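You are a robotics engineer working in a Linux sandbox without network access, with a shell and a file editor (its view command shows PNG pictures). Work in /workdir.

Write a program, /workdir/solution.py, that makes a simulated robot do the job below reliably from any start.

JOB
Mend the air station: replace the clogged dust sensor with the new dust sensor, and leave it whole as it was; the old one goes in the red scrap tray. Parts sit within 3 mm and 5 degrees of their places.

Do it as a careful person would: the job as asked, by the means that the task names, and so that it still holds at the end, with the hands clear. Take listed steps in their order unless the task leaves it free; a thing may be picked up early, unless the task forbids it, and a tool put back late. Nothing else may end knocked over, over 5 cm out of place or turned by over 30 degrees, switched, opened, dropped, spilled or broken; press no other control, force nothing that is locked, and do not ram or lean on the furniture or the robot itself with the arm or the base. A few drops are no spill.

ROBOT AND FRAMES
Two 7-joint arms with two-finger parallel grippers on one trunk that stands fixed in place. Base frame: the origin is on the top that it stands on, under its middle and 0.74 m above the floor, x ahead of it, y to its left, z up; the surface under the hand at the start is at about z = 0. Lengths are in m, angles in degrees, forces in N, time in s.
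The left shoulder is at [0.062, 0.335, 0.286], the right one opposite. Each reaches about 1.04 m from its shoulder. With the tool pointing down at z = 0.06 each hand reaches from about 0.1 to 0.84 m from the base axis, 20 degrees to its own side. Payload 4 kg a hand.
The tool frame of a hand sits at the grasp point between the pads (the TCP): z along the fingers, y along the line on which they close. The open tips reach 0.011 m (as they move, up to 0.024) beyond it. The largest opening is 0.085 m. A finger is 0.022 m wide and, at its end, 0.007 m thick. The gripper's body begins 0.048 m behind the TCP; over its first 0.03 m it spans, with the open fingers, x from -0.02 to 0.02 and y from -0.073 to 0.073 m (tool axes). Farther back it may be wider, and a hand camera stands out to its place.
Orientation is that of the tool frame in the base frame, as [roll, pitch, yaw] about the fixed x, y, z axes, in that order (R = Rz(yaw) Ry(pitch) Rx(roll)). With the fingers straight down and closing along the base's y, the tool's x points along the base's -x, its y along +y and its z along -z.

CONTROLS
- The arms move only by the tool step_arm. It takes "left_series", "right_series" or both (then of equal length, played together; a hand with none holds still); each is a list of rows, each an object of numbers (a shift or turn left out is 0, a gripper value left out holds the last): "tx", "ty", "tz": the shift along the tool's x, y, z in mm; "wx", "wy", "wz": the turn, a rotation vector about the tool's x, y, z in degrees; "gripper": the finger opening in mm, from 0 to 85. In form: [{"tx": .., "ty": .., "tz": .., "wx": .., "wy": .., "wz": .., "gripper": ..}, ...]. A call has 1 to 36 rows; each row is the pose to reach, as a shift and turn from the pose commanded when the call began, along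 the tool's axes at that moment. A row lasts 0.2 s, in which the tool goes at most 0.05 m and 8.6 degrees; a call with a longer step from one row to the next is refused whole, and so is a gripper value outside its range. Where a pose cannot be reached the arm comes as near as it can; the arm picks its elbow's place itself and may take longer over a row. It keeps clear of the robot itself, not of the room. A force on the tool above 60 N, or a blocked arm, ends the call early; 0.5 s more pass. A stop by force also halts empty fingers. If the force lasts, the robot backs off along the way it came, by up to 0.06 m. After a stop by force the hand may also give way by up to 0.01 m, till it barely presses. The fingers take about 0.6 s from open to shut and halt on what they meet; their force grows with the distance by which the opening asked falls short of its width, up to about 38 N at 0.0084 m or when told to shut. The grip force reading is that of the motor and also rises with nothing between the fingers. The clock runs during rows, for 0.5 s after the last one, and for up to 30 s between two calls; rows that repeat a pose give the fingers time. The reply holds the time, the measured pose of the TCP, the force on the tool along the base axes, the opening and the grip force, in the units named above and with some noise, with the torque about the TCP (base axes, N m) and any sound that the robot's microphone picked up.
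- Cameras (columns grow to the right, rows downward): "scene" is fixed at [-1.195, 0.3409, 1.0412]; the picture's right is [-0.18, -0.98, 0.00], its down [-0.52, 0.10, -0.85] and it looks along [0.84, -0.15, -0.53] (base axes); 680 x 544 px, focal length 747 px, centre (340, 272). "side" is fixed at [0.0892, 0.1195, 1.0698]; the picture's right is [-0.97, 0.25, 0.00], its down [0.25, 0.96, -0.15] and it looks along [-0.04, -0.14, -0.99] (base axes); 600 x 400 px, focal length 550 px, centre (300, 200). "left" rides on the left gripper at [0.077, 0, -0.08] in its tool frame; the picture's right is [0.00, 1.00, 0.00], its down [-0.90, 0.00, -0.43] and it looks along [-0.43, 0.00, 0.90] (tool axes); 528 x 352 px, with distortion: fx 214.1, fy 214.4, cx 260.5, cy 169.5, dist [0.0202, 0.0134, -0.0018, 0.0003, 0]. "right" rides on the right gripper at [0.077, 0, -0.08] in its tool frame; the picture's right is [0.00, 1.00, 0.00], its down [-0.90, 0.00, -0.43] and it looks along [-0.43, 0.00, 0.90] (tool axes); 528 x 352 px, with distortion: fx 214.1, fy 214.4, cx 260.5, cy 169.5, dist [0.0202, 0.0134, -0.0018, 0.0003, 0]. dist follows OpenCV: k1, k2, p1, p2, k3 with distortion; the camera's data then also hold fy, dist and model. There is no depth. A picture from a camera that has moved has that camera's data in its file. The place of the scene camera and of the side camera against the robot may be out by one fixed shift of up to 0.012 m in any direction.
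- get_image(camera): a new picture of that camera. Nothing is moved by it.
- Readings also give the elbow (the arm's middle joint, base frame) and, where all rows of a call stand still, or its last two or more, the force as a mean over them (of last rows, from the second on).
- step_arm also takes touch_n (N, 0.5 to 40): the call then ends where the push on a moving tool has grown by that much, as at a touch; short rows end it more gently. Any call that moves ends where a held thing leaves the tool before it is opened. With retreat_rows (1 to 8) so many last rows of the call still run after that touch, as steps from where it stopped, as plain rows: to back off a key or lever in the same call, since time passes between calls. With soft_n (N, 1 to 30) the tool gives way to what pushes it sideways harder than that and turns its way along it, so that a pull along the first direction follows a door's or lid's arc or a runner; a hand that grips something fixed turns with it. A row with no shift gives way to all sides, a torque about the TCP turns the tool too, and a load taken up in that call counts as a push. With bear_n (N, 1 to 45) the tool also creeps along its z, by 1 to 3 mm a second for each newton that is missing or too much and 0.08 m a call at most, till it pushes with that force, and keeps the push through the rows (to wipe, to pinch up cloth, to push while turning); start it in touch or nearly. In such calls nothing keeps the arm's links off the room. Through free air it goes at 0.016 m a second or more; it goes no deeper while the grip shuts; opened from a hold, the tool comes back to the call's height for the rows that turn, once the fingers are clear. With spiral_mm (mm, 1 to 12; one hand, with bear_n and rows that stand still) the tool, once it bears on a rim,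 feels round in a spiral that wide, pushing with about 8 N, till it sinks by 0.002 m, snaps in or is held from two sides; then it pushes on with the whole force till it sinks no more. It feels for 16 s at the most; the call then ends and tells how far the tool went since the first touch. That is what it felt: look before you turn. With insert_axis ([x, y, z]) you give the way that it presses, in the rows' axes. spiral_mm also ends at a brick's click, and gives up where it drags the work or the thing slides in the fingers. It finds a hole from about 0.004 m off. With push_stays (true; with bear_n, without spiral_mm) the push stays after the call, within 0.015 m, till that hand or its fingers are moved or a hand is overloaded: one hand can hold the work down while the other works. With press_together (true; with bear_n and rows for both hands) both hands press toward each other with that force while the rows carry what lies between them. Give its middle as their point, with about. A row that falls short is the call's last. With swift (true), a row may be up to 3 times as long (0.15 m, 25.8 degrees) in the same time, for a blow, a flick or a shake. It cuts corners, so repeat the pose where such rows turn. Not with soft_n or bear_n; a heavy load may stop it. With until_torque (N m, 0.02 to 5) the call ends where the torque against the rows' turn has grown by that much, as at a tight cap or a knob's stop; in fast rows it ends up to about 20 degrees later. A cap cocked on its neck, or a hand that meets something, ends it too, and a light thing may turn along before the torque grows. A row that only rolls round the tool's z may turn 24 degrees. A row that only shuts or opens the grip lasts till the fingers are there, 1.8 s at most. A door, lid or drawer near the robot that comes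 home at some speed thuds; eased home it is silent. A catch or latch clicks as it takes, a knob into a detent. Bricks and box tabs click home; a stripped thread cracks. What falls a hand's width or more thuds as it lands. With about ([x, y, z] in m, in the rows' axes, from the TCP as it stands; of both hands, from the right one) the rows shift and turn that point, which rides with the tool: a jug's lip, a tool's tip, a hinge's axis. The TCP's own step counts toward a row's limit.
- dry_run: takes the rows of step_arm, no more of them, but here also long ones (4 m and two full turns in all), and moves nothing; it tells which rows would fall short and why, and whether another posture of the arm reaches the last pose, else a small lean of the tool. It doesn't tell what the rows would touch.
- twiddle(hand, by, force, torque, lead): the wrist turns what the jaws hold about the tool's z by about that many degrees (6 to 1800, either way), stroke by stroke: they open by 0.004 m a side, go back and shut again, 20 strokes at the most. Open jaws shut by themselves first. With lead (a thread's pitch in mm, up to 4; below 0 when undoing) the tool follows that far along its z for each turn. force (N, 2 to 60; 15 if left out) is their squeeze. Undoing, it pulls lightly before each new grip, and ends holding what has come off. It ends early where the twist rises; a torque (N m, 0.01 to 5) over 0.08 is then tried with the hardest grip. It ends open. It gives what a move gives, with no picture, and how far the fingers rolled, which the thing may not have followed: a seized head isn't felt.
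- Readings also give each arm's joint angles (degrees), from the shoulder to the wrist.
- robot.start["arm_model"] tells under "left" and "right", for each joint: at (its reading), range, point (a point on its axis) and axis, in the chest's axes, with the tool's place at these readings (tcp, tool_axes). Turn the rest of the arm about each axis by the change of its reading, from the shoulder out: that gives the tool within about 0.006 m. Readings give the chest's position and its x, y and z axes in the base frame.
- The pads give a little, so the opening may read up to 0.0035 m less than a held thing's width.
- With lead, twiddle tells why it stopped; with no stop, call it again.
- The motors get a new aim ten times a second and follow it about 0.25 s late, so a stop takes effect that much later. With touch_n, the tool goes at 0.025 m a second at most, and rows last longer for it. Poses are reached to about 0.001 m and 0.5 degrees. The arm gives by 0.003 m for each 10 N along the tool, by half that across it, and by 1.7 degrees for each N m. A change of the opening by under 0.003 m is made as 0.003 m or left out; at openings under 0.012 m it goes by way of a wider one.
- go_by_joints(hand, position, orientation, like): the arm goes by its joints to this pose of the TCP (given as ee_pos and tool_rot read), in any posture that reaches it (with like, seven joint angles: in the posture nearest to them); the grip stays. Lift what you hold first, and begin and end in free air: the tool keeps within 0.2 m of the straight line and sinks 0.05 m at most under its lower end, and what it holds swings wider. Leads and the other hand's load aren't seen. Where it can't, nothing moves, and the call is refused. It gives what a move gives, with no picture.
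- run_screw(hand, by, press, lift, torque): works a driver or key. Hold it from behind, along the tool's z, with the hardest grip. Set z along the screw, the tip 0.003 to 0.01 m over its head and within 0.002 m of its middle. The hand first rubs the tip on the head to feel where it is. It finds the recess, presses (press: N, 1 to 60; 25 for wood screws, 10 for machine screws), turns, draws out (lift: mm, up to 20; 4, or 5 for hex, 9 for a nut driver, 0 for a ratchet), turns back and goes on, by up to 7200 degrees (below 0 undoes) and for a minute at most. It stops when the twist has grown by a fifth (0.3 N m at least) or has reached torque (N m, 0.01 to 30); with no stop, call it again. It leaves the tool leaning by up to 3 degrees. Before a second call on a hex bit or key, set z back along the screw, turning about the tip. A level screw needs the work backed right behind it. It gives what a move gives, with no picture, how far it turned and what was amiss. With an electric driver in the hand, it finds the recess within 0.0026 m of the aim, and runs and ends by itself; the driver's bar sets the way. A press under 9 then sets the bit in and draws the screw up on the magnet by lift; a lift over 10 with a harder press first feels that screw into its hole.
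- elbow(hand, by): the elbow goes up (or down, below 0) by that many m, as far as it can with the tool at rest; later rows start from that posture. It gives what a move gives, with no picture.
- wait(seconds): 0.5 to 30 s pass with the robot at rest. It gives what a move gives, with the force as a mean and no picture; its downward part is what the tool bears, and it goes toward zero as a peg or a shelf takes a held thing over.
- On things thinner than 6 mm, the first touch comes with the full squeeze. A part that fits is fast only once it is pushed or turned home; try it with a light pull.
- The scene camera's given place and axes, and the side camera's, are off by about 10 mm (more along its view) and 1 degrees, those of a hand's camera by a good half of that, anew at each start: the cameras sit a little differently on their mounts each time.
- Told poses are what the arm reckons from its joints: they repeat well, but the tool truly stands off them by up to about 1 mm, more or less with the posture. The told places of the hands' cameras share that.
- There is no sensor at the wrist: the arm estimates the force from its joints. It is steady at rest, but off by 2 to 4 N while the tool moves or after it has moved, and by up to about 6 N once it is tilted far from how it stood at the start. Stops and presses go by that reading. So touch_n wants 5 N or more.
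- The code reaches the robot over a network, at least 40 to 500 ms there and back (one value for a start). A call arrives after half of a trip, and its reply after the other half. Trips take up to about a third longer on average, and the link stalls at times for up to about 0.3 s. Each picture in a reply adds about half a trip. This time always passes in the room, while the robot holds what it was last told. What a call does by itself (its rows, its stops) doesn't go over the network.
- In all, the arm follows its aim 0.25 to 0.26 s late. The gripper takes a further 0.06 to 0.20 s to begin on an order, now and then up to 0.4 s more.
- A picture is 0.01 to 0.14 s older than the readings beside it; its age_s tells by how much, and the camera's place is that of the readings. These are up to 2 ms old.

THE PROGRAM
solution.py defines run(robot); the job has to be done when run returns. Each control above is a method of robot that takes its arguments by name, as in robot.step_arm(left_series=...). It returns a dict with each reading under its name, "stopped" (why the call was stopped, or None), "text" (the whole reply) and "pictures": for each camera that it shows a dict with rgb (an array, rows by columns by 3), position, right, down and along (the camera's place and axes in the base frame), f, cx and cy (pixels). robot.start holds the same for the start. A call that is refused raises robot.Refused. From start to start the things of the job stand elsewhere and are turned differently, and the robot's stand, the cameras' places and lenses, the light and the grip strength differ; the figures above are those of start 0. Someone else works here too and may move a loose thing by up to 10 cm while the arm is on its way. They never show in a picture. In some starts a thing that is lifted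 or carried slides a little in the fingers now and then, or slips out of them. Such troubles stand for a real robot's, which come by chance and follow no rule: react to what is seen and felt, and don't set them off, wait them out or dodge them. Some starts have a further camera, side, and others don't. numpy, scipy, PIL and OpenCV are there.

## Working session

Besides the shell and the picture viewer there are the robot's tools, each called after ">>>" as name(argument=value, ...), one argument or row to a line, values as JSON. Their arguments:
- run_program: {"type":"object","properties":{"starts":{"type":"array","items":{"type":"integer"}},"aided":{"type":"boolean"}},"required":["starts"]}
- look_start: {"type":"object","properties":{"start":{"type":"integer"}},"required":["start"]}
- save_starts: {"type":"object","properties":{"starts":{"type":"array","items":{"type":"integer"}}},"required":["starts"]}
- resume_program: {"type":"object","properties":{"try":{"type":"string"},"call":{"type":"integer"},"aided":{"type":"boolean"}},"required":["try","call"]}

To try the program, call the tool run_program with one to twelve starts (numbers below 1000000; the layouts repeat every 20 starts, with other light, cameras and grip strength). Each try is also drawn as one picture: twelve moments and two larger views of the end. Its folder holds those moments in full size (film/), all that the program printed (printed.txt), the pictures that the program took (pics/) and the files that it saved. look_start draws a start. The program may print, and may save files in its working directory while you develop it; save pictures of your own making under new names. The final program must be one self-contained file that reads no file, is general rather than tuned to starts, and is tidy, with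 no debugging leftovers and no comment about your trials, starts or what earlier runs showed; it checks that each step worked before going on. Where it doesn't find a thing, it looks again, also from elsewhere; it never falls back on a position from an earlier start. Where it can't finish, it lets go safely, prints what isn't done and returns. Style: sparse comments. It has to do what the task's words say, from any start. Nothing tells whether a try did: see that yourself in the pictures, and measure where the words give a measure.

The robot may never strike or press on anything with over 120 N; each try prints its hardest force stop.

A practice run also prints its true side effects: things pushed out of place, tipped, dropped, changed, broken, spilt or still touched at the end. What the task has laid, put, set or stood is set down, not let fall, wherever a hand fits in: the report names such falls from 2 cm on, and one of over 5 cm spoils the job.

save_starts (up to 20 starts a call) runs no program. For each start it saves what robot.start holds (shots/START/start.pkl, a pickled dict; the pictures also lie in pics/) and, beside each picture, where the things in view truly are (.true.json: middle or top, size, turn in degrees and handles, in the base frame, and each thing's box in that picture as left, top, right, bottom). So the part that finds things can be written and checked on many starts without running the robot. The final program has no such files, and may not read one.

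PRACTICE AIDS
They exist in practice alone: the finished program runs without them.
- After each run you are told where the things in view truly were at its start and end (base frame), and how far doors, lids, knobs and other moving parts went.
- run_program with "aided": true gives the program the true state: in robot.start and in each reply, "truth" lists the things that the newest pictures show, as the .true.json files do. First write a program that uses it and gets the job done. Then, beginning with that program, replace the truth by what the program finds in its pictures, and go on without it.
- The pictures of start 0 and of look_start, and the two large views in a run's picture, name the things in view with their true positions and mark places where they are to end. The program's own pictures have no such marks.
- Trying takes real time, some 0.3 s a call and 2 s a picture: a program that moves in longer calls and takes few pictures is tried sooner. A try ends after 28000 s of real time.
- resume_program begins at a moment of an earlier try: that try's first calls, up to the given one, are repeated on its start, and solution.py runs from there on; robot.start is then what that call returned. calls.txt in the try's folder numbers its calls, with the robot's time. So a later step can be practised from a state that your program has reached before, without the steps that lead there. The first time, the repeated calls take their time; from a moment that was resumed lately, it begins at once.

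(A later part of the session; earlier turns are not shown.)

View /tmp/m.png

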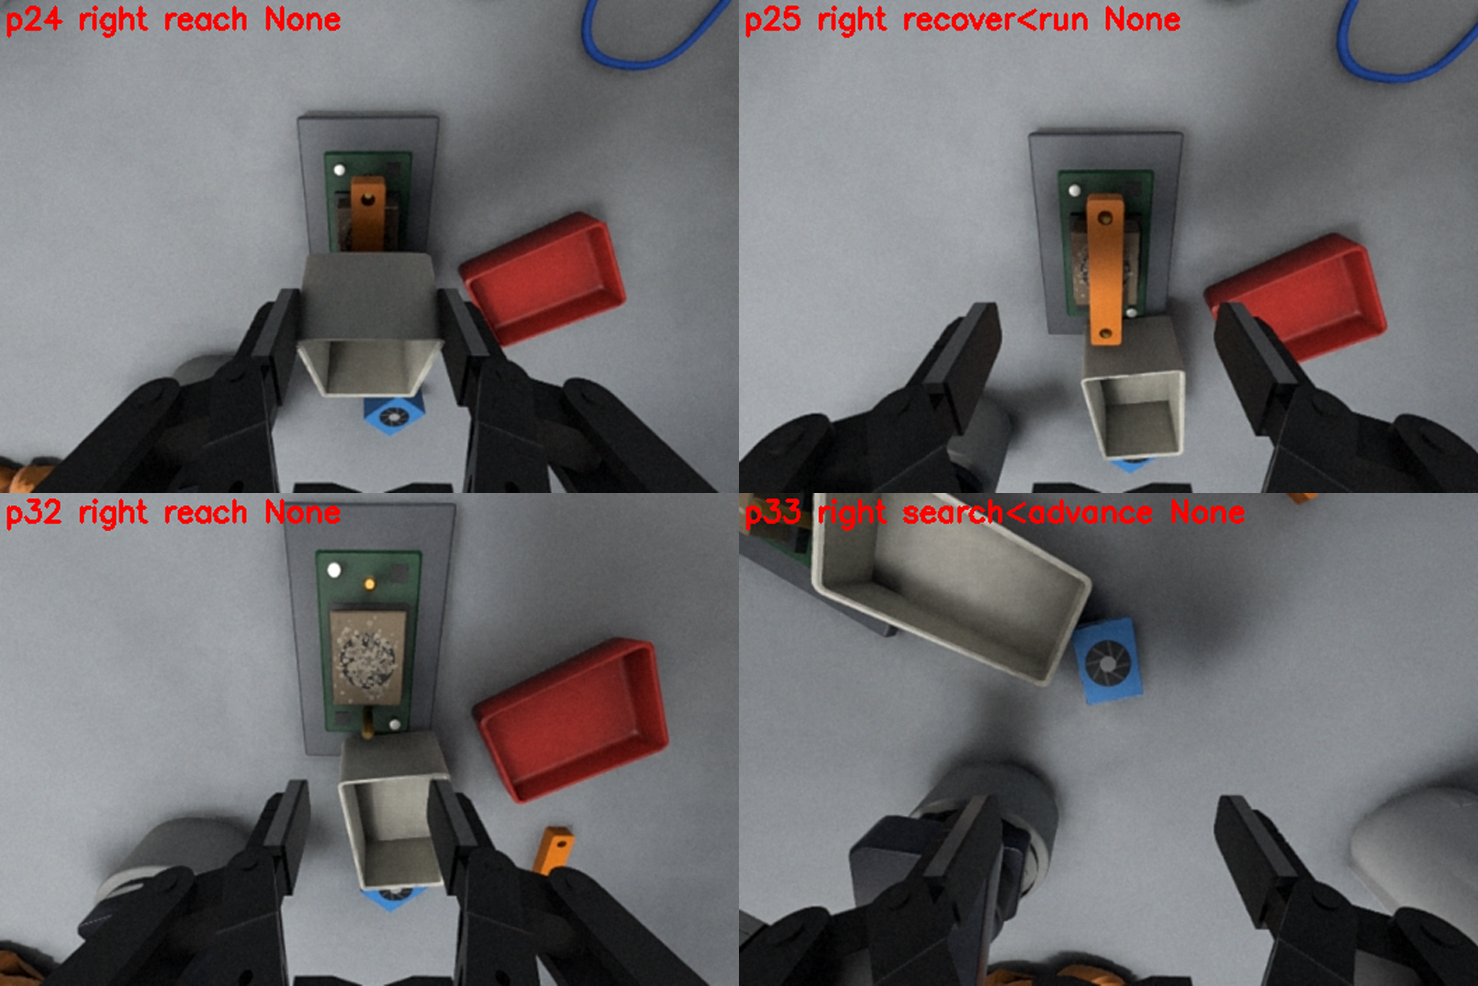

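```bash
cd /workdir; cat src/c_vision.py; cat src/a_geometry.py
```

```text
# ---------------------------------------------------------------- pictures

LIGHT, WARM, BLUE, GREEN, RED, OCHRE = range(6)
CHANNELS = np.array([(.33, .34, .33), (1, 0, -1), (-1, 0, 1), (-.5, 1, -.5), (1, -1, 0), (0, 1, -1)], np.float32)
FAINTEST = np.array([.012, .004, .012, .005, .012, .003])
GAMMA = 1.4
# Ranges of brightness and of the warm, green and red channels relative to it.
TINT = {"base": ((.1, 1.2), (-.35, .08), (.09, .6), (-.8, -.08)), "hood": ((.4, 9), (.045, .24), (-.02, .06), (0, .13)),
        "bar": ((.2, 9), (.6, 3), (-.22, .06), (.3, 1.1)), "old": ((.15, 1.6), (.18, .75), (-.2, .07), (.06, .55)),
        "new": ((.2, 9), (-1.4, -.4), (-.12, .12), (-.8, -.18)), "tray": ((.12, 9), (.5, 3), (-2, -.24), (.5, 3))}


def spread(*sigmas):
    """A covariance from three deviations in mm and three in degrees."""
    return np.diag(np.r_[np.array(sigmas[:3]) / 1000, np.radians(sigmas[3:])] ** 2)


def carried(pose):
    """The matrix that takes a small motion from a frame at pose into the outer frame."""
    turn = pose[:3, :3]
    return np.block([[turn, np.cross(pose[:3, 3], turn.T).T], [np.zeros((3, 3)), turn]])


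class Picture:
    """A picture, balanced so that the table is grey and of brightness one."""

    def __init__(self, shot):
        self.told = frame(*shot["position"])
        self.told[:3, :3] = np.array([shot["right"], shot["down"], shot["along"]]).T
        self.focal = np.array([shot["f"], shot.get("fy", shot["f"])])
        self.centre = np.array([shot["cx"], shot["cy"]])
        self.lens = np.array(shot.get("dist", np.zeros(5)), float)
        rgb = np.asarray(shot["rgb"], np.float32)
        self.extent = np.array(rgb.shape[1::-1])
        few = cv2.blur(rgb, (5, 5))[:260:3, ::3].reshape(-1, 3)
        plain = few[(few.mean(1) > 45) & (np.ptp(few, axis=1) < .3 * few.mean(1))]
        plain = plain if len(plain) > 100 else few + 1
        grey = np.median(plain / plain.mean(1, keepdims=True), 0) * np.median(plain.mean(1))
        rgb = (rgb / grey).astype(np.float32)
        soft = [cv2.GaussianBlur(rgb @ weights, (0, 0), .7 if i == LIGHT else .9) for i, weights in enumerate(CHANNELS)]
        self.layers = [cv2.GaussianBlur(rgb ** GAMMA @ weights, (0, 0), .7 if i == LIGHT else .9)
                       for i, weights in enumerate(CHANNELS)]
        self.slopes = np.array([cv2.Sobel(layer, -1, 1, 0) + 1j * cv2.Sobel(layer, -1, 0, 1) for layer in soft]) / 8
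        self.noise = np.median(np.abs(self.slopes[:, :260:2, ::2]), (1, 2)) / 1.18
        self.faintest = np.maximum(2.2 * self.noise, FAINTEST)
        self.light = cv2.GaussianBlur(soft[LIGHT], (0, 0), 1)
        self.tints = [self.light] + [cv2.GaussianBlur(soft[i], (0, 0), 1) / (self.light + .05) for i in (WARM, GREEN, RED)]

    def tinted(self, ranges):
        return np.all([(low < tint) & (tint < high) for tint, (low, high) in zip(self.tints, ranges)], 0).astype(np.uint8)

    def ray(self, pixel):
        matrix = np.array([[self.focal[0], 0, self.centre[0]], [0, self.focal[1], self.centre[1]], [0, 0, 1]])
        return np.r_[cv2.undistortPoints(np.array([[pixel]], float), matrix, self.lens).ravel(), 1]

    def project(self, points):
        """Pixels of points given in the camera's frame."""
        depth = np.maximum(points[..., 2], .005)
        x, y = np.clip(points[..., 0] / depth, -3, 3), np.clip(points[..., 1] / depth, -3, 3)
        k1, k2, p1, p2, k3 = self.lens
        r = x * x + y * y
        bulge = 1 + r * (k1 + r * (k2 + r * k3))
        bent = [x * bulge + 2 * p1 * x * y + p2 * (r + 2 * x * x), y * bulge + p1 * (r + 2 * y * y) + 2 * p2 * x * y]
        return np.stack(bent, -1) * self.focal + self.centre

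    def shows(self, points, blocks):
        """Which points (camera frame) lie in the picture and not behind one of the blocks."""
        pixels = self.project(points)
        seen = (points[:, 2] > .02) & (pixels > 4).all(1) & (pixels < self.extent - [5, 20]).all(1)
        poses, halves = np.array([pose for pose, _ in blocks]), np.array([size for _, size in blocks])[:, None] / 2
        eye = -poses[:, None, :3, 3] @ poses[:, :3, :3]
        rays = (points[seen] * (1 - .002 / points[seen, 2:])) @ poses[:, :3, :3] + 1e-12
        near, far = (-halves - eye) / rays, (halves - eye) / rays
        enter, leave = np.minimum(near, far).max(2), np.maximum(near, far).min(2)
        seen[seen] = ~((enter < leave) & (enter > 0) & (enter < 1)).any(0)
        return seen

    def read(self, layer, pixels):
        return map_coordinates(layer, np.moveaxis(pixels[..., ::-1], -1, 0), float, order=1, mode="nearest")


# ---------------------------------------------------------------- what the things look like
# An edge is a row of: point (3), direction along it (3), direction in which its channel falls (3), channel, weight.

def straight_mark(start, end, count, falling, channel, weight):
    start, end = np.array(start, float), np.array(end, float)
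    points = start + (np.arange(count)[:, None] + .5) / count * (end - start)
    return np.c_[points / 1000, np.tile([*(end - start), *falling, channel, weight], (count, 1))]


def round_mark(centre, radius, count, sense, channel, weight):
    angles = np.arange(count) * 2 * np.pi / count
    out = np.stack([np.cos(angles), np.sin(angles), 0 * angles], 1)
    return np.c_[(centre + radius * out) / 1000, np.cross([0, 0, 1], out), sense * out, np.tile([channel, weight], (count, 1))]


SLOTS = 4.79 * np.arange(-5, 6)
MARKS = {
    "base": [round_mark((s * 39, s * 16, 15.7), 2.75, 8, 1, LIGHT, .8) for s in (-1, 1)]
    + [round_mark((s * 33, 0, 42.3), 1.5, 6, 1, LIGHT, .8) for s in (-1, 1)]
    + [straight_mark((-10.5, 10 * s + 2.1 * t, 9), (10.5, 10 * s + 2.1 * t, 9), 7, (0, t, 0), WARM, .7)
       for s in (-1, 1) for t in (-1, 1)],
    "hood": [straight_mark((x + 1.06 * s, -15, 20.45), (x + 1.06 * s, 15, 20.45), 3, (-s, 0, 0), LIGHT, 1) for x in SLOTS for s in (-1, 1)]
    + [straight_mark((x - 1, 17.95 * s, 20.45), (x + 1, 17.95 * s, 20.45), 1, (0, -s, 0), LIGHT, 1) for x in SLOTS for s in (-1, 1)],
    "bar": [round_mark((s * 33, 0, 5), 3.33, 8, -1, WARM, .8) for s in (-1, 1)],
    "new": [round_mark((0, 0, 11), 13, 20, -1, BLUE, 1), round_mark((0, 0, 11), 4.4, 8, 1, LIGHT, .8)],
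    "old": [], "tray": []}
# Rounded boxes as they appear: height of the middle, size, radii of level and upright edges (mm), channel, weight.
BODIES = {"base": [(7.5, (95.8, 52, 3), 2.3, 2, GREEN, .8), (0, (132.1, 80.4, 12), 1.8, 2, LIGHT, -.6)],
          "hood": [(0, (100.7, 56.8, 40.9), 2.3, 4.2, WARM, .7)], "bar": [(0, (82.15, 16.15, 10), 0, 2, WARM, 1)],
          "new": [(0, (44.2, 34.05, 22), 1.2, .8, BLUE, 1)], "old": [(0, (44.2, 34.05, 22), 1.2, .8, OCHRE, .6)],
          "tray": [(0, (90, 72, 22), 1, 5, RED, .6)]}


def outline(eye, top, height, size, level_radius, upright_radius, channel, weight):
    """The edges along a rounded box's silhouette; a negative weight means a box darker than its ground.

    Given the axis that points up, the sides count as shaded: the top's rim shows, and a narrow side doesn't.
    """
    half, eye = np.array(size) / 2, 1000 * eye - [0, 0, height]
    rows = []
    for k, s, t in itertools.product(range(3), (-1, 1), (-1, 1)):
        i, j = (k + 1) % 3, (k + 2) % 3
        facing = [axis for axis, side in ((i, s), (j, t)) if side * eye[axis] > half[axis]]
        radius = upright_radius if k == 2 else level_radius
        along, corner = np.eye(3)[k], s * np.eye(3)[i] + t * np.eye(3)[j]
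        middle, reach = corner * (half - radius), half[k] - (level_radius if k == 2 else upright_radius) - 1
        if len(facing) == 2 and top in facing:
            middle, out = middle + .7 * radius * corner, corner * (1 - 2 * np.eye(3)[top])
        elif len(facing) == 1:
            out = np.cross(along, middle - eye)
            out *= np.sign(out @ corner) / np.linalg.norm(out)
            middle, side = middle + radius * out, facing[0]
            if top not in (None, side) and size[top] * (abs(eye[side]) - half[side]) < .024 * eye @ eye:
                continue
        else:
            continue
        if reach > 2:
            middle[2] += height
            rows.append(straight_mark(middle - reach * along, middle + reach * along, round(min(reach / 1.5, 18)),
                                      np.sign(weight) * out, channel, abs(weight) * (1 if len(facing) == 1 else .7)))
    return rows


class Edges:
    """The edges that a thing at this pose in the camera's frame should show."""

    def __init__(self, picture, name, pose, blocks):
        eye = np.linalg.inv(pose)[:3, 3]
        rows = [mark for mark in MARKS[name] if eye[2] - mark[0, 2] > .3 * np.linalg.norm(eye)]
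        top = None if name in ("base", "hood") else int(np.abs(picture.told[2, :3] @ pose[:3, :3]).argmax())
        rows = np.vstack(rows + [part for body in BODIES[name] for part in outline(eye, top, *body)] + [np.zeros((0, 11))])
        points = place(pose, rows[:, :3])
        keep = picture.shows(points, blocks)
        self.share = keep.mean() if len(keep) else 0.
        self.rows, points = rows[keep], points[keep]
        self.channel, self.weight = self.rows[:, 9].astype(int), self.rows[:, 10]
        self.pixels = picture.project(points)
        moved = picture.project(points[:, None] + 1e-5 * pose[:3, :3].T) - self.pixels[:, None]
        by_shift = np.swapaxes(moved, 1, 2) * 1e5
        self.jacobian = np.concatenate([by_shift, np.cross(self.rows[:, None, :3], by_shift)], 2)
        along = np.einsum("nij,nj->ni", by_shift, self.rows[:, 3:6])
        self.along = along / np.linalg.norm(along, axis=1, keepdims=True)
        self.normal = self.along[:, ::-1] * [1, -1]
        self.normal *= np.sign(np.einsum("ni,nij,nj->n", self.normal, by_shift, self.rows[:, 6:9]))[:, None]

    def agreement(self, picture, steps):
        """How well the picture bears the edges out after each of these small motions."""
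        width, height = picture.extent
        moved = (steps.astype(np.float32) @ self.jacobian.reshape(-1, 6).T.astype(np.float32)).reshape(len(steps), -1, 2)
        pixels = np.rint(moved + self.pixels.astype(np.float32)).astype(np.int32)
        index = (self.channel * height + pixels[..., 1].clip(0, height - 1)) * width + pixels[..., 0].clip(0, width - 1)
        facing = -(self.normal @ [1, -1j]) / (2.5 * picture.faintest[self.channel])
        fall = (picture.slopes.ravel()[index] * facing.astype(np.complex64)).real
        return (fall / (1 + np.abs(fall))).clip(-.2) @ self.weight / self.weight.sum()

    def misses(self, picture, reach):
        """How far along its normal each edge is found, in pixels, and how surely (0 if not at all)."""
        steps = np.arange(-6, 6.1, .5)
        pixels = (self.pixels[:, None, None] + steps[:, None, None] * self.normal[:, None, None]
                  + np.array([-.7, .7])[:, None] * self.along[:, None, None])
        profile = np.zeros(pixels.shape[:2])
        for channel in set(self.channel):
            profile[self.channel == channel] = picture.read(picture.layers[channel], pixels[self.channel == channel]).mean(2)
        fall = (profile[:, :-4] + profile[:, 1:-3] - profile[:, 3:-1] - profile[:, 4:]) / 3
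        fall /= GAMMA * np.maximum(picture.read(picture.light, self.pixels), .1)[:, None] ** (GAMMA - 1)
        left, middle, right = fall[:, :-2], fall[:, 1:-1], fall[:, 2:]
        peaks = (middle >= left) & (middle > right) & (middle > picture.faintest[self.channel, None])
        where = steps[3:-3] + .25 * (left - right) / np.minimum(left + right - 2 * middle, -1e-9) * peaks
        pick = np.arange(len(fall)), (peaks * middle * np.exp(-.5 * (where / reach) ** 2)).argmax(1)
        blur = 1.5 * picture.noise[self.channel] / np.maximum(middle[pick], 1e-6)
        return where[pick], peaks[pick] / np.hypot(.3 / self.weight, blur)


def search(picture, name, pose, doubt, blocks, count=5000):
    """The best of many poses drawn round pose, with its agreement."""
    edges = Edges(picture, name, pose, blocks)
    if len(edges.rows) < 12:
        return -1., pose
    dice, root = np.random.default_rng(0), np.linalg.cholesky(doubt)
    draws = dice.normal(size=(count, 6)) * dice.uniform(.2, 1.2, (count, 1))
    for scatter in (.25, .1, .04, 0):
        scores = edges.agreement(picture, draws @ root.T) - .004 * (draws ** 2).sum(1)
        order = np.argsort(-scores)[:max(count // 150, 6)]
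        best, draws = draws[order[0]], np.repeat(draws[order], 20, 0)
        draws += scatter * dice.normal(size=draws.shape) * (np.arange(len(draws)) % 20 > 0)[:, None]
    return scores[order[0]], pose @ motion(root @ best)


class Fit:
    """A thing's pose in the camera's frame, drawn onto the picture's edges, and how well it suits them."""

    def __init__(self, picture, name, start, doubt, blocks):
        self.pose, self.support, self.evidence, self.share, self.colour = start, 0., 0., 0., 0.
        stiffness = np.linalg.inv(doubt)
        for reach in (2.2, 1.6, 1.2, 1.2):
            edges = Edges(picture, name, self.pose, blocks)
            if len(edges.rows) < 12:
                return
            miss, sureness = edges.misses(picture, reach)
            rows = np.einsum("ni,nij->nj", edges.normal, edges.jacobian)
            step, back = np.zeros(6), offset(self.pose, start)
            for scale in (reach, .6 * reach, .5 * reach):
                weights = sureness ** 2 / (1 + ((miss - rows @ step) / scale) ** 2) ** 2 / 3
                information, pull = rows.T * weights @ rows, rows.T * weights @ miss
                step = np.linalg.solve(information + stiffness, pull + stiffness @ back)
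            self.pose = self.pose @ motion(step)
        self.doubt = np.linalg.inv(information + np.linalg.inv(spread(50, 50, 50, 40, 40, 40)))
        self.rest = self.doubt @ (pull - information @ step)
        self.support = np.average((np.abs(miss - rows @ step) < 1.1) & (sureness > 0), weights=edges.weight)
        self.evidence = (self.support - .5) * edges.weight.sum()
        self.share, self.colour = edges.share, colour_share(picture, name, self.pose, blocks)

    def sound(self, support, share, colour):
        return self.support > support and self.share > share and self.colour > colour


def colour_share(picture, name, pose, blocks):
    """How much of a thing's visible faces has its colour; one if next to nothing of them shows.

    The hood's faint colour only shows where the light falls on it from above.
    """
    height, size = BODIES[name][0][:2]
    eye, steps = np.linalg.inv(pose)[:3, 3], (-.86, -.7, -.35, 0, .35, .7, .86)
    lit = np.flatnonzero((np.sign(eye) * (picture.told[2, :3] @ pose[:3, :3]) > .3) | (name != "hood"))
    faces = [np.roll([np.sign(eye[k]), u, v], k) for k in lit for u in steps for v in steps
             if abs(eye[k]) - size[k] / 2000 > .3 * np.linalg.norm(eye) and max(abs(u), abs(v)) > .8]
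    points = place(pose, (np.reshape(faces, (-1, 3)) * size / 2 + [0, 0, height]) / 1000)
    points = points[picture.shows(points, blocks)]
    return picture.read(picture.tinted(TINT[name]), picture.project(points)).mean() if len(points) > 4 else 1.
"""Mend the air station: swap the clogged dust sensor for the new one and close it up again."""
import contextlib
import functools
import itertools
import math

import cv2
import numpy as np
from scipy.ndimage import distance_transform_edt, map_coordinates
from scipy.spatial.transform import Rotation

HANDS = ("left", "right")
OTHER = {"left": "right", "right": "left"}
LABEL = {"base": "station", "hood": "hood", "bar": "clamp bar", "old": "clogged sensor",
         "new": "new sensor", "tray": "scrap tray"}

# Every thing's frame is at the middle of its box, x along its length.
SIZE = {"base": np.array([.132, .080, .012]), "hood": np.array([.101, .057, .040]),
        "bar": np.array([.082, .016, .010]), "old": np.array([.044, .034, .022]),
        "new": np.array([.044, .034, .022]), "tray": np.array([.090, .072, .022])}
SEAT = {"hood": .026, "bar": .036, "old": .020, "new": .020}
TIP_HEIGHT = {"hood": .016, "bar": .0016, "old": .009, "new": .009}
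POST_X, POST_TOP, TRAY_FLOOR = .033, .048, .004
OVER_TABLE, OVER_STATION = .043, .061

SHOULDER = {"left": np.array([.06, .33, .2858]), "right": np.array([.06, -.33, .2858])}
JOINT_SIGN = {"left": np.array([-1, 1, 1, 1, 1, 1, 1]), "right": np.array([1, 1, -1, 1, -1, 1, -1])}
UPPER_ARM, FOREARM, WRIST = .4208, .3143, .3095
BARRED = 100.
STATE_SCALE = np.array([5, 5, 8, .2, .3, .3])


# ---------------------------------------------------------------- geometry

def frame(x=0., y=0., z=0., yaw=0.):
    c, s = math.cos(math.radians(yaw)), math.sin(math.radians(yaw))
    return np.array([[c, -s, 0, x], [s, c, 0, y], [0, 0, 1, z], [0, 0, 0, 1.]])


def pointing_down(heading, lean=0.):
    """Fingers down, the camera toward the heading and the wrist leaning that way."""
    c, s = math.cos(math.radians(lean)), math.sin(math.radians(lean))
    return frame(yaw=heading) @ np.array([[c, 0, -s, 0], [0, -1, 0, 0], [-s, 0, -c, 0], [0, 0, 0, 1.]])


def motion(vector):
    """The transform of a shift and a rotation vector."""
    pose = np.eye(4)
    pose[:3, :3] = cv2.Rodrigues(np.array(vector[3:], float))[0]
    pose[:3, 3] = vector[:3]
    return pose


def offset(a, b):
    """Shift and rotation vector that lead from a to b, in a's axes."""
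    step = np.linalg.inv(a) @ b
    return np.r_[step[:3, 3], Rotation.from_matrix(step[:3, :3]).as_rotvec()]


def place(pose, points):
    return points @ np.swapaxes(pose[..., :3, :3], -1, -2) + pose[..., None, :3, 3]


def raised(pose, height):
    return frame(z=height) @ pose


def yaw_of(pose):
    return math.degrees(math.atan2(pose[1, 0], pose[0, 0]))


def tilt_of(pose):
    return math.degrees(math.acos(np.clip(pose[2, 2], -1, 1)))


def wrap(angle, period=360.):
    return (angle + period / 2) % period - period / 2


def apart(a, b):
    return float(np.linalg.norm(a[:2, 3] - b[:2, 3]))


def half_height(name, pose):
    return float(np.abs(pose[2, :3]) @ SIZE[name]) / 2


def tipped(axis, angle):
    return motion(np.r_[0, 0, 0, math.radians(angle) * np.eye(3)[axis]])


def levelled(pose):
    """The turn, within a thing, to axes whose z is the one of its own that points most nearly up."""
    k = np.abs(pose[2, :3]).argmax()
    z, x = np.sign(pose[2, k]) * np.eye(3)[k], np.eye(3)[2 if k == 0 else 0]
    turn = np.eye(4)
    turn[:3, :3] = np.array([x, np.cross(z, x), z]).T
    return turn


def quarter_turns(name, pose):
    """How many quarter turns a thing lies from the way up that the job needs."""
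    turns = round(tilt_of(levelled(pose)) / 90)
    return {"old": 0, "bar": turns % 2}.get(name, turns)


def resting_axis(name, pose):
    """The axis of the face onto which a thing tips from this attitude; the hood is top-heavy."""
    centre = np.array([0, 0, .014 * (name == "hood")])
    return (np.abs(pose[2, :3]) / (SIZE[name] / 2 + np.sign(pose[2, :3]) * centre)).argmax()


def box_distance(points, pose, size):
    out = np.abs((points - pose[:3, 3]) @ pose[:3, :3]) - np.asarray(size) / 2
    return np.linalg.norm(np.maximum(out, 0), axis=-1) + np.minimum(out.max(-1), 0)


def solids_of(name, pose):
    """The boxes that a thing is made of."""
    if name == "base":
        parts = [((0, 0, 0), SIZE[name]), ((0, 0, .0075), (.094, .050, .003)), ((0, 0, .012), (.052, .042, .006))]
        parts += [((s * POST_X, 0, .024), (.006, .006, .036)) for s in (-1, 1)]
    elif name == "tray":
        parts = [((s * .0425, 0, 0), (.005, .072, .022)) for s in (-1, 1)]
        parts += [((0, s * .0335, 0), (.090, .005, .022)) for s in (-1, 1)]
    else:
        parts = [((0, 0, 0), SIZE[name])]
    return [(pose @ frame(*centre), np.array(size)) for centre, size in parts]


# ---------------------------------------------------------------- the robot's shape

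def tip_depth(opening):
    """How far the finger tips reach beyond the TCP."""
    return math.sqrt(.057 ** 2 - (opening / 2 - .0052) ** 2) - .0321


def lowest_tip(tool, opening):
    tips = [(x, y, tip_depth(opening)) for x in (-.011, .011) for y in (-opening / 2 - .007, opening / 2 + .007)]
    return place(tool, np.array(tips))[..., 2].min(-1)


def backed(tool, distance):
    """The tool drawn back by distance, as steeply as its pads' plane allows."""
    across = tool[..., :3, 1]
    way = np.array([0, 0, 1]) - across[..., 2:] * across
    tool = tool.copy()
    tool[..., :3, 3] += distance * way / np.linalg.norm(way, axis=-1, keepdims=True)
    return tool


def hand_spheres(opening):
    """Rows of x, y, z, radius and the clearance wanted, in the tool frame."""
    tip, half = 1000 * tip_depth(opening), 500 * opening
    rows = []
    for s in (-1, 1):
        rows += [(x, s * (half + y), tip - z, 0, 4) for z in (0, 9, 19, 30) for x in (-11, 11) for y in (0, 7)]
        rows += [(0, s * (half + 3.5), tip - 3.5, 3.5, 4)]
        rows += [(x, s * (half + r), tip - z, r, 4) for x in (-4.5, 4.5) for z, r in ((10, 5), (20, 6.5), (32, 6.5))]
        rows += [(0, s * (half + 9), tip - 42, 11, 4), (0, s * (half + 14), tip - 55, 16, 6)]
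        rows += [(0, s * (42 + .35 * half), z, 19, 10) for z in (-62, -85)]
        rows += [(0, s * 20, -69, 22, 8), (0, s * 20, -92, 24, 10), (55, s * 20, -155, 32, 15)]
    rows += [(-40, 0, -103, 24, 12), (83, 0, -100, 22, 15), (52, 0, -108, 20, 12)]
    rows += [(0, 0, z, 42, 15) for z in (-120, -155)] + [(0, 0, z, 48, 25) for z in (-200, -255, -310)]
    return np.array(rows) / 1000


def load_spheres(name, in_hand):
    """Points over the underside and the top rim of a held thing."""
    size = SIZE[name]
    grid = [np.linspace(-s / 2, s / 2, math.ceil(s / .022) + 1) for s in size]
    points = place(in_hand, np.array(list(itertools.product(*grid))))
    return np.c_[points, np.zeros(len(points)), np.full(len(points), .012)]


def posture(hand, tools):
    """Joint angles, elbow and shoulder-to-wrist span for tool poses, with the elbow straight up."""
    span = tools[:, :3, 3] - WRIST * tools[:, :3, 2] - SHOULDER[hand]
    reach = np.linalg.norm(span, axis=1)
    swing = np.arctan2(span[:, 1], span[:, 0])
    bend = np.arccos(np.clip((reach ** 2 - UPPER_ARM ** 2 - FOREARM ** 2) / (2 * UPPER_ARM * FOREARM), -1, 1))
    lean = np.arccos(span[:, 2] / reach) - np.arctan2(FOREARM * np.sin(bend), UPPER_ARM + FOREARM * np.cos(bend))

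    def link(angle):
        return np.stack([np.sin(angle) * np.cos(swing), np.sin(angle) * np.sin(swing), np.cos(angle)], 1)

    across = np.stack([-np.sin(swing), np.cos(swing), 0 * swing], 1)
    axes = np.stack([link(lean + bend + np.pi / 2), across, link(lean + bend)], 1)
    m = axes @ (tools[:, :3, :3] * [-1, -1, 1])
    twists = np.abs([np.arctan2(m[:, 1, 2], m[:, 0, 2]), np.arctan2(m[:, 2, 1], -m[:, 2, 0])])
    side = np.where((twists.T / [130, 155]).max(1) < ((np.pi - twists.T) / [130, 155]).max(1), 1, -1)
    joints = np.stack([swing, lean, 0 * swing, bend, np.arctan2(side * m[:, 1, 2], side * m[:, 0, 2]),
                       side * np.arccos(np.clip(m[:, 2, 2], -1, 1)),
                       np.arctan2(side * m[:, 2, 1], -side * m[:, 2, 0])], 1)
    return np.degrees(joints) * JOINT_SIGN[hand], SHOULDER[hand] + UPPER_ARM * link(lean), reach


def arm_spheres(hand, tools, shape, elbows):
    """Centres, radii and wanted clearances of the hand's shape and the arm's links, for each tool pose."""
    wrists = (tools[:, :3, 3] - WRIST * tools[:, :3, 2])[:, None]
    elbows = elbows[:, None]
    share = np.linspace(.2, 1, 5)[:, None]
    links = [wrists + share * (elbows - wrists), elbows + share[:4] * (SHOULDER[hand] - elbows)]
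    centres = np.concatenate([place(tools, shape[:, :3])] + links, 1)
    return centres, np.r_[shape[:, 3], np.full(9, .055)], np.r_[shape[:, 4], np.full(9, .03)]


def trunk_distance(hand, points):
    """Distance to the mast and to the other arm's column."""
    def column(centre, radius, height):
        out = np.linalg.norm(points[..., :2] - centre[:2], axis=-1) - radius
        over = points[..., 2] - height
        return np.hypot(np.maximum(out, 0), np.maximum(over, 0)) + np.minimum(np.maximum(out, over), 0)

    foot, along = np.array([0, 0, .115]), np.array([-.26, 0, .966])
    run = np.maximum((points - foot) @ along, 0)[..., None]
    pole = np.linalg.norm(points - foot - run * along, axis=-1) - .024
    plate = box_distance(points, frame(-.025, 0, .1025), (.19, .058, .027))
    return np.minimum.reduce([pole, plate, column(np.zeros(2), .053, .045), column(np.zeros(2), .045, .09),
                              column(SHOULDER[OTHER[hand]], .055, .34)])


def crowding(gap, wanted):
    """Cost of clearances (last axis) that fall short of what is wanted."""
    short = np.clip(1 - gap / wanted, 0, None).max(-1)
    return 3 * short ** 2 + BARRED * np.clip((short - .8) * 10, 0, None)


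def overshoot(value, easy, limit):
    part = np.clip((value - easy) / (limit - easy), 0, None)
    return 2 * part ** 2 + BARRED * np.clip((part - 1) * 10, 0, None)
```

```bash
cd /workdir; cat src/b_plan.py; cat /tmp/sub.py; cat build.sh
```

```text
# ---------------------------------------------------------------- planning

class Room:
    """What is known to stand where, and what a pose of an arm costs among it."""
    CELL, ORIGIN, CELLS = .005, np.array([-.15, -.5]), (180, 200)
    CLUTTER_HEIGHT = .1
    BEARINGS = np.array([(math.cos(a), math.sin(a)) for a in np.radians(np.arange(0, 360, 15))])

    def __init__(self, free_points):
        self.pose = {}
        self.free_points = np.array(free_points)[:, :2]
        self.bare = np.zeros(self.CELLS, bool)
        self.covered = np.zeros(self.CELLS, bool)
        self.votes = np.zeros(self.CELLS)
        self.to_bulky = np.ones(self.CELLS)
        self.to_unknown = np.zeros(self.CELLS)
        self.visited = [(.25, 0.)]
        self.balked = {hand: [] for hand in HANDS}

    def cell_points(self):
        cells = np.stack(np.indices(self.CELLS), -1) * self.CELL + self.ORIGIN
        return np.dstack([cells, np.zeros(self.CELLS)])

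    def note_table(self, bare, covered):
        """Bulky is what no view shows bare; fit to put things on is what most views show bare all round."""
        self.votes += np.where(cv2.dilate(covered.astype(np.uint8), np.ones((3, 3))), -1, bare)
        self.bare |= bare
        self.covered |= covered
        for name, pose in self.pose.items():
            self.covered &= box_distance(self.cell_points(), pose, SIZE[name] + [0, 0, .1]) > .012
        disc = cv2.getStructuringElement(cv2.MORPH_ELLIPSE, (7, 7))
        bulky = cv2.morphologyEx((self.covered & ~self.bare).astype(np.uint8), cv2.MORPH_OPEN, disc)
        self.to_bulky = distance_transform_edt(bulky == 0) * self.CELL
        self.to_unknown = distance_transform_edt(self.votes > 0) * self.CELL

    def lookup(self, grid, points):
        index = np.rint((points[..., :2] - self.ORIGIN) / self.CELL).astype(int)
        return grid[np.clip(index[..., 0], 0, self.CELLS[0] - 1), np.clip(index[..., 1], 0, self.CELLS[1] - 1)]

    def solids(self, without=()):
        return [s for name, pose in self.pose.items() if name not in without for s in solids_of(name, pose)]

    def bounds(self):
        """How far open air reaches in each bearing: round the shoulders, the work and where the arms stood."""
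        groups = ((np.array(list(SHOULDER.values())), .075), (np.array(self.visited + [(-.1, 0)]), .16),
                  (self.free_points, .04))
        return np.max([(points[:, :2] @ self.BEARINGS.T).max(0) + margin for points, margin in groups], 0)

    def cost(self, hand, tools, shape, solids, other_arm=None):
        tools = np.asarray(tools)
        joints, elbows, reach = posture(hand, tools)
        cost = overshoot(-reach, -.29, -.254) + overshoot(reach, .68, .725)
        cost += overshoot(-joints[:, 1], -14, 30)
        for joint, easy, limit in ((1, 100, 120), (4, 60, 130), (5, 100, 113), (6, 95, 155)):
            cost += overshoot(np.abs(joints[:, joint]), easy, limit)
        for pose in self.balked[hand]:
            cost += 30 * np.exp(-(((tools - pose)[:, :3] / [.6, .6, .6, .04]) ** 2).sum((1, 2)))
        ok = np.flatnonzero(cost < 5 * BARRED)
        if not len(ok):
            return cost
        centres, radii, wanted = arm_spheres(hand, tools[ok], shape, elbows[ok])
        gap = trunk_distance(hand, centres) - radii
        own = np.linalg.norm(centres[:, :len(shape), :2] - SHOULDER[hand][:2], axis=-1) - .055 - shape[:, 3]
        extra = crowding(gap, np.maximum(wanted, .012)) + crowding(gap[:, -6:], .11) + crowding(own, .02)
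        height = centres[..., 2] - radii
        gap = np.where(radii > .007, height, height * wanted / .0012)
        for pose, size in solids:
            low = height < pose[2, 3] + np.abs(pose[2, :3]) @ size / 2 + .03
            gap[low] = np.minimum(gap[low], box_distance(centres[low], pose, size) - (radii + 0 * gap)[low])
        extra += crowding(gap, wanted)
        clutter = np.maximum(self.lookup(self.to_bulky, centres) - radii, height - self.CLUTTER_HEIGHT)
        extra += np.minimum(5 * np.clip(1 - clutter / .025, 0, None).max(1) ** 2, 30)
        beyond = ((centres[..., :2] @ self.BEARINGS.T - self.bounds()).max(-1) + radii).max(1)
        extra += np.minimum((np.clip(beyond, 0, None) / .018) ** 2, 30 + 100 * beyond.clip(0))
        if other_arm is not None:
            extra += crowding(arms_gap(centres, radii, *other_arm), .03)
        cost[ok] += extra
        return cost


def arms_gap(centres, radii, other_centres, other_radii):
    """Clearance of each of an arm's spheres from the nearest sphere of the other arm."""
    flat = centres.reshape(-1, 3)
    squares = (flat ** 2).sum(1)[:, None] + (other_centres ** 2).sum(1) - 2 * flat @ other_centres.T
    return (np.sqrt(np.maximum(squares, 0)) - other_radii).min(1).reshape(centres.shape[:-1]) - radii


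def state_of(tool, hand=None):
    """Place, heading and lean (about the heading's axes) of a tool; for a hand, the heading its wrist is wound to."""
    axis = np.cross([0, 0, -1], tool[:3, 2])
    lean = axis / max(np.linalg.norm(axis), 1e-9) * math.acos(np.clip(-tool[2, 2], -1, 1))
    heading = yaw_of(motion(np.r_[0, 0, 0, -lean]) @ tool)
    if hand:
        out = tool[:3, 3] - WRIST * tool[:3, 2] - SHOULDER[hand]
        swing = math.degrees(math.atan2(out[1], out[0]))
        heading = swing + wrap(heading - swing)
    return np.r_[tool[:3, 3], math.radians(heading), lean @ frame(yaw=heading)[:3, :2]]


def tools_of(states):
    zero = np.zeros(len(states))
    turn = Rotation.from_rotvec(np.c_[zero, zero, states[:, 3]]) * Rotation.from_rotvec(np.c_[states[:, 4:], zero])
    tools = np.tile(np.eye(4), (len(states), 1, 1))
    tools[:, :3, :3] = turn.as_matrix() * [1, -1, -1]
    tools[:, :3, 3] = states[:, :3]
    return tools


def between(a, b, step):
    """Tool poses after state a up to state b."""
    angle = math.degrees(abs(b[3] - a[3]) + np.linalg.norm(b[4:] - a[4:]))
    count = max(1, math.ceil(max(np.linalg.norm(b[:3] - a[:3]) / step, angle / 7)))
    return list(tools_of(a + np.arange(1, count + 1)[:, None] / count * (b - a)))


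def line(start, goal, step):
    a, b = state_of(start), state_of(goal)
    b[3] = a[3] + wrap(b[3] - a[3], 2 * math.pi)
    return between(a, b, step)


def scattered(first, last, lowest, count, width):
    """Random states round the straight way from first to last."""
    dice = np.random.default_rng(0)
    states = first + dice.uniform(-.1, 1.1, (count, 6)) * (last - first)
    states += dice.normal(size=(count, 6)) * [.1, .1, .06, .5, .2, .2] * dice.uniform(.2, width, (count, 1))
    states[:, 2] = lowest + np.abs(states[:, 2] - lowest)
    return states


def explore(first, last, targets, barred):
    """Tool poses that lead from first to last, found by growing a tree from each end, or None."""
    def grow(tree, target):
        gaps = np.array([state for state, _ in tree]) - state_of(target)
        gaps[:, 3] = wrap(gaps[:, 3], 2 * math.pi)
        path = tree[np.linalg.norm(gaps * STATE_SCALE, axis=1).argmin()][1]
        tools = line(path[-1], target, .02)
        free = np.argmax(np.r_[barred(tools), True])
        if free:
            reached = tools[-1 if free == len(tools) else 2 * free // 3]
            tree.append((state_of(reached), path + [reached]))
        return free == len(tools)

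    trees = [[(state_of(end), [end])] for end in (first, last)]
    for i, target in enumerate(targets):
        grow(trees[i % 2], target)
        if grow(trees[1 - i % 2], trees[i % 2][-1][1][-1]):
            path, way = trees[0][-1][1] + trees[1][-1][1][-2::-1], []
            while len(path) > 1:
                skip = next((k for k in range(len(path) - 1, 1, -1) if not barred(line(path[0], path[k], .02)).any()), 1)
                way, path = way + [line(path[0], path[skip], .02)], path[skip:]
            return way
    return None


def route(room, hand, start, goal, shape, solids, other_arm, lowest, laden=False):
    """Rows for the cheapest way found from start to goal, or None; a load is kept low in case it slips."""
    def cost(tools):
        return room.cost(hand, tools, shape, solids, other_arm)

    def legs(*states):
        return [between(p, q, .02) for p, q in zip(states, states[1:]) if np.abs(q - p).max() > 1e-6]

    def length(*states):
        return np.linalg.norm(np.diff(states, axis=0) * STATE_SCALE, axis=1).sum() + 60 * laden * np.max(states, 0)[2]

    def rated(*states):
        return cost(sum(legs(*states), [start, goal])).max() + length(*states), legs(*states)

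    def up_to(state, height):
        return np.r_[state[:2], max(state[2], height), state[3:]]

    a, b = state_of(start, hand), state_of(goal, hand)
    first, last = up_to(a, lowest), up_to(b, lowest)
    ends = cost(sum(legs(a, first) + legs(last, b), [start, goal])).max()
    ways = [rated(a, up_to(a, lowest + rise), up_to(b, lowest + rise), b) for rise in (0, .015, .03, .05, .08, .12)]
    score, way = min(ways, key=lambda entry: entry[0])
    if score > ends + length(a, first, last, b) + 1.5:
        vias = scattered(first, last, lowest, 900, 1.3)
        rank = np.maximum(cost(tools_of(vias)), ends) + [length(a, first, via, last, b) for via in vias]
        for i in np.argsort(rank)[:120]:
            if rank[i] < min(score - .5, ends + 20):
                score, way = min((score, way), rated(a, first, vias[i], last, b), key=lambda entry: entry[0])
    for allowance in (4, 15):
        if ends < BARRED and score > ends + length(a, first, last, b) + allowance + 8:
            targets = tools_of(scattered(first, last, lowest, 400, 2))
            found = explore(*tools_of(np.array([first, last])), targets, lambda tools: cost(tools) > ends + allowance)
            if found:
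                score, way = ends + allowance, legs(a, first) + found + legs(last, b)
    if score > max(BARRED, cost([start, goal]).max() + 10):
        return None
    return [pose for leg in way for pose in leg + leg[-1:]] or [goal]


class Grasp:
    """A hand, its pose in the thing's frame, and the width between the pads."""

    def __init__(self, hand, name, tool, width, cost=0.):
        self.hand, self.name, self.tool, self.width, self.cost = hand, name, tool, width, cost
        self.approach = min(width + .016, .085)
        self.release = width + .010


def top_grasp(size, tip_height, heading, lean, along=0.):
    """The tool's pose in the frame of a level box, with the lowest corner of the tips at tip_height."""
    width = size[1 if heading % 180 == 0 else 0]
    tool = pointing_down(heading, lean)
    pad = place(tool, np.array([[0, 0, tip_depth(width) - .007]]))[0]
    return frame(along - pad[0], -pad[1], tip_height - size[2] / 2 - lowest_tip(tool, width)) @ tool, width


def view_poses(tool, target):
    """Poses turned like tool from which the hand's camera looks down on target, with their costs."""
    heading = np.r_[tool[:2, 0] / np.linalg.norm(tool[:2, 0]), 0]
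    camera = place(tool, np.array([[.077, 0, -.08]]))[0]
    lean = math.degrees(math.asin(-tool[2, 0]))
    poses, costs = [], []
    for rise, slant in itertools.product((.05, .07, .10, .14), (4, 11, 18, 25)):
        drop = camera[2] + rise - target[2]
        wanted = target + heading * drop * math.tan(math.radians(lean + slant))
        poses.append(frame(*(wanted - camera)[:2], rise) @ tool)
        costs.append(12 * (rise - .05) + ((slant - 9) / 14) ** 2)
    return np.array(poses), np.array(costs)


def station_cost(room, hand, name, tools, poses, opening, looking=True):
    """What it costs to come down to these tool poses, with a look at the thing's poses from above."""
    shape, solids = hand_spheres(opening), room.solids(without=[name])
    tools = np.array(tools)
    cost = np.max([room.cost(hand, backed(tools, z), shape, solids) for z in (0, .02, .05)], 0)
    for i in np.flatnonzero(cost < BARRED) if looking else ():
        views, effort = view_poses(tools[i], poses[i][:3, 3])
        cost[i] += .5 * (room.cost(hand, views, shape, solids) + effort).min()
    return cost


def grasps(room, name, crosswise):
    """The ways to take a thing from above, however it lies, cheapest first."""
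    pose = room.pose[name]
    turn = levelled(pose)
    size = np.abs(turn[:3, :3].T) @ SIZE[name]
    tip_height = max(TIP_HEIGHT[name], size[2] - .026)
    leans, shifts = range(-24, 25, 8) if name == "bar" else range(-32, 33, 8), [(0, 0)]
    if tilt_of(pose) > 3:
        leans, shifts = range(-50, 51, 10), [(0, 0), (0, .005)] + [(s * .022, .002) for s in (-1, 1) if size[0] > .07]
    options = []
    for heading, lean, (along, higher) in itertools.product(range(0, 360, 90 if crosswise else 180), leans, shifts):
        tool, width = top_grasp(size, tip_height + higher, heading, lean, along * (heading % 180 == 0))
        tool = pose @ turn @ tool
        sunk = max(.0016 - lowest_tip(tool, width), .0016 - lowest_tip(tool, width + .016), 0)
        slant, roll = 180 - tilt_of(tool), math.degrees(math.asin(tool[2, 1]))
        if width < .06 and slant < 55 and sunk < size[2] / 2:
            cost = (slant / 14) ** 2 + (roll / 14) ** 2 + (along / .02) ** 2 + (higher + sunk) / .005
            cost += 15 * (name == "hood" and width < SIZE[name][1] - .001)
            options.append((np.linalg.inv(pose) @ backed(tool, sunk), width, cost))
    found = [Grasp(hand, name, *option) for hand in HANDS for option in options]
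    for grasp in found:
        grasp.cost += station_cost(room, grasp.hand, name, [pose @ grasp.tool], [pose], grasp.approach)[0]
    return sorted((g for g in found if g.cost < BARRED), key=lambda g: g.cost)


def drags(room, name):
    """A shift over the table that takes a thing into the open, and ways to set the shut fingers on it, cheapest first."""
    pose, solids = room.pose[name], room.solids([name])
    outline = place(pose, load_spheres(name, np.eye(4))[:, :3])

    def space(points):
        gaps = [box_distance(points, *solid) for solid in solids] + [room.lookup(room.to_bulky, points)]
        return np.minimum(np.min(gaps + [trunk_distance(hand, points) / 2 for hand in HANDS], 0), .03).mean()

    shift = max(np.c_[.025 * room.BEARINGS, 0 * room.BEARINGS[:, 0]], key=lambda way: space(outline + way) + space(outline + way / 3))
    found = []
    for hand, heading, lean in itertools.product(HANDS, range(0, 360, 45), (0, -15, 15, -30, 30)):
        tool = pointing_down(yaw_of(pose @ levelled(pose)) + heading, lean)
        tip = place(tool, np.array([[math.copysign(.011, lean) * bool(lean), 0, tip_depth(0)]]))[0]
        tool = frame(*(pose[:3, 3] + [0, 0, half_height(name, pose)] - tip)) @ tool
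        cost = station_cost(room, hand, name, [tool, frame(*shift) @ tool], [pose] * 2, 0).max() + (lean / 10) ** 2
        found.append(Grasp(hand, name, np.linalg.inv(pose) @ tool, 0, cost))
        found[-1].approach = 0
    return shift, sorted((g for g in found if g.cost < BARRED), key=lambda g: g.cost)


def best_goal(room, grasp, goals):
    """The cheapest of the goal poses for a thing in this grasp, as (cost, goal)."""
    goals = np.array(goals)
    cost = station_cost(room, grasp.hand, grasp.name, goals @ grasp.tool, goals, grasp.release)
    cost += [np.linalg.norm(offset(room.pose[grasp.name], goal)[3:]) / 5 for goal in goals]
    return cost.min(), goals[cost.argmin()]


def ways_down(grasp, pose):
    """Attitudes in which to let a thing go on the table, with costs: on a face, or on an edge from which it tips there."""
    name, ways = grasp.name, []
    for k, sense in itertools.product(range(3), (-1, 1)):
        level = np.eye(4)
        level[:3, :3] = Rotation.align_vectors([[0, 0, 1]], [sense * pose[:3, k]])[0].as_matrix() @ pose[:3, :3]
        axis = np.cross((level @ grasp.tool)[:3, 2], [0, 0, -1]) + 1e-9
        axis = np.r_[0, 0, 0, axis / np.linalg.norm(axis)]
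        for short in (0, 15, 30, 42) if quarter_turns(name, level) < quarter_turns(name, pose) else (0,):
            lie, further = (motion(axis * math.radians(angle)) @ level for angle in (short, short + 9 * (short > 0)))
            slant = 180 - tilt_of(lie @ grasp.tool)
            height = max(half_height(name, lie), .0015 - lowest_tip(lie @ grasp.tool, grasp.approach))
            if resting_axis(name, further) == k and slant < 62 and height < half_height(name, lie) + .01:
                cost = 25 * quarter_turns(name, level) + short / 12 + max(slant - 30, 0) / 4
                ways.append((cost + np.linalg.norm(offset(pose, level)[3:]), raised(lie, height)))
    return sorted(ways, key=lambda way: way[0])


def parking_spots(room, name, lie):
    """Poses on bare table for a thing, roomiest and nearest to the station first, with their costs."""
    grid = np.array(list(itertools.product(np.arange(.10, .52, .02), np.arange(-.30, .31, .02), (0, -40, 40, 90, -90))))
    grid = grid[room.lookup(room.to_unknown, grid) > .015]
    spots = np.array([frame(x, y, 0, yaw) for x, y, yaw in grid]).reshape(-1, 4, 4) @ lie
    points = place(spots, load_spheres(name, np.eye(4))[:, :3])
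    cost = crowding(room.lookup(room.to_unknown, points), .03) + crowding(trunk_distance("left", points), .09)
    for shoulder in SHOULDER.values():
        cost += crowding(np.linalg.norm(points[..., :2] - shoulder[:2], axis=-1) - .06, .22)
    for other, pose in room.pose.items():
        if other != name:
            cost += crowding(box_distance(points, pose, SIZE[other]), .075 if "hood" in (name, other) else .05)
    cost += 5 * np.linalg.norm(grid[:, :2] - room.pose["base"][:2, 3], axis=1) + np.abs(grid[:, 2]) / 200
    order = [i for i in np.argsort(cost)[:400] if cost[i] < BARRED]
    return spots[order], cost[order]


def best_spot(room, grasp):
    """The cheapest place on the table for a thing in this grasp, as (cost, pose)."""
    best = (np.inf, None)
    for effort, lie in ways_down(grasp, room.pose[grasp.name])[:3]:
        spots, cost = parking_spots(room, grasp.name, lie) if effort < best[0] else ((), ())
        if len(spots):
            where = room, grasp.hand, grasp.name
            cost = cost + effort + 2 * station_cost(*where, spots @ grasp.tool, spots, grasp.approach, False)
            few = np.argsort(cost)[:12]
            cost = cost[few] + station_cost(*where, spots[few] @ grasp.tool, spots[few], grasp.approach)
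            best = min(best, (cost.min(), spots[few[cost.argmin()]]), key=lambda option: option[0])
    return best


def hold_approach(tools):
    """Stages of the holding hand: coming in along its fingers, just over the ledge, and on it."""
    return [raised(tools, .006) @ frame(z=-back) for back in (.075, .03, .015, 0)] + [tools]


def hold_downs():
    """Ways to press on the base plate's ledge, in its frame, as (tool, opening, point pressed on, cost)."""
    options, leans = [], (18, 28, 38, 48)
    for end, x, lean, side in itertools.product((-1, 1), (.042, .052), leans, (-1, 1)):
        tool = pointing_down(90 - 90 * end * side, side * lean)
        edge = place(tool, np.array([[side * .011, 0, tip_depth(.068)]]))[0]
        options.append((frame(*(np.array([end * x, 0, .006]) - edge)) @ tool, .068, np.array([end * x, 0]), 0.))
    ledge = np.array([(x * sx, y * sy, .006) for x, y in ((.061, .035), (.0595, .0335), (.058, .032), (.0595, .018), (.045, .0345))
                      for sx in (-1, 1) for sy in (-1, 1)])
    inside = (SIZE["base"][:2] / 2 - np.abs(ledge[:, :2])).min(1)
    shape = hand_spheres(0)
    tips = np.array([(x, y, tip_depth(0)) for x in (-.011, .011) for y in (-.007, .007)])
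    for bearing, lean, roll in itertools.product(range(0, 360, 15), leans, (0, 90, 180, 270)):
        tool = pointing_down(bearing, lean) @ frame(yaw=roll)
        turned = place(tool, tips)
        for corner in turned[turned[:, 2] < turned[:, 2].min() + 1e-4]:
            tools = np.array([frame(*(point - corner)) @ tool for point in ledge])
            centres = place(np.array(hold_approach(tools)[1:]), shape[:, :3])
            gap = (box_distance(centres, frame(z=SEAT["hood"]), SIZE["hood"]) - shape[:, 3]).min((0, 2))
            options += [(tools[i], 0., ledge[i, :2], .5 + ((.009 - min(gap[i], inside[i])) / .004) ** 2)
                        for i in np.flatnonzero(gap > .004)]
    return options


def plan_opening(room):
    """Pairs of a grasp on the hood and a hold on the base by the other hand, cheapest first."""
    base, hood = room.pose["base"], room.pose["hood"]
    holds, plans = hold_downs(), []
    for holder in HANDS:
        pulls = []
        for heading, lean, along in itertools.product((0, 180), range(-30, 31, 10), (0, -.012, .012, -.024, .024)):
            tool, width = top_grasp(SIZE["hood"], TIP_HEIGHT["hood"], heading, lean, along)
            grasp = Grasp(OTHER[holder], "hood", tool, width, (lean / 22) ** 2 + (along / .022) ** 2)
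            grasp.cost += station_cost(room, grasp.hand, "hood", [hood @ tool], [hood], grasp.approach, False)[0]
            if grasp.cost < BARRED:
                pulls.append((grasp, (np.linalg.inv(base) @ hood @ frame(along))[:2, 3]))
        for opening in {h[1] for h in holds}:
            chosen = [h for h in holds if h[1] == opening]
            tools, points = base @ np.array([h[0] for h in chosen]), np.array([h[2] for h in chosen])
            shape = hand_spheres(opening)
            stages = hold_approach(tools)
            cost = np.max([room.cost(holder, stage, shape, room.solids(["base"])) for stage in stages[::2]], 0)
            cost += (np.degrees(np.arccos(-tools[:, 2, 2])) / 40) ** 2 + [h[3] for h in chosen]
            keep = [i for i in np.argsort(cost)[:400] if cost[i] < BARRED]
            if not keep:
                continue
            homeward = stages[0][keep].copy()
            homeward[:, :2, 3] += .3 * (SHOULDER[holder][:2] + [.3, 0] - homeward[:, :2, 3])
            tools = np.concatenate([stage[keep] for stage in stages[::2]] + [homeward])
            centres, radii, _ = arm_spheres(holder, tools, shape, posture(holder, tools)[1])
            for grasp, middle in pulls:
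                pulling = np.array([hood @ grasp.tool, raised(hood @ grasp.tool, .02)])
                theirs, their_radii, _ = arm_spheres(grasp.hand, pulling, hand_spheres(grasp.width + .006),
                                                     posture(grasp.hand, pulling)[1])
                big, their_big = radii > .006, their_radii > .006
                gap = arms_gap(centres[:, big], radii[big], theirs[:, their_big].reshape(-1, 3),
                               np.tile(their_radii[their_big], 2))
                tight = crowding(gap, np.where(radii[big] > .04, .03, .016)).reshape(4, -1)
                lever = np.linalg.norm(points[keep] - middle, axis=1)
                total = grasp.cost + cost[keep] + 2 * tight[:3].max(0) + np.minimum(tight[3], 4) + (lever / .05) ** 2
                plans += [(total[i], grasp, chosen[keep[i]]) for i in np.argsort(total)[:2] if total[i] < BARRED]
    return sorted(plans, key=lambda plan: plan[0])
def sub(p,*pairs):
    p='/workdir/src/'+p; s=open(p).read()
    for a,b in pairs:
        assert s.count(a)==1,(a,s.count(a)); s=s.replace(a,b)
    open(p,'w').write(s)
#!/bin/sh
cd /workdir/src; cat a_geometry.py b_plan.py c_vision.py c_z_eyes.py d_arms.py e_job.py x_dev.py "$@" > ../solution.py; python -m py_compile ../solution.py && rm -rf ../__pycache__
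```

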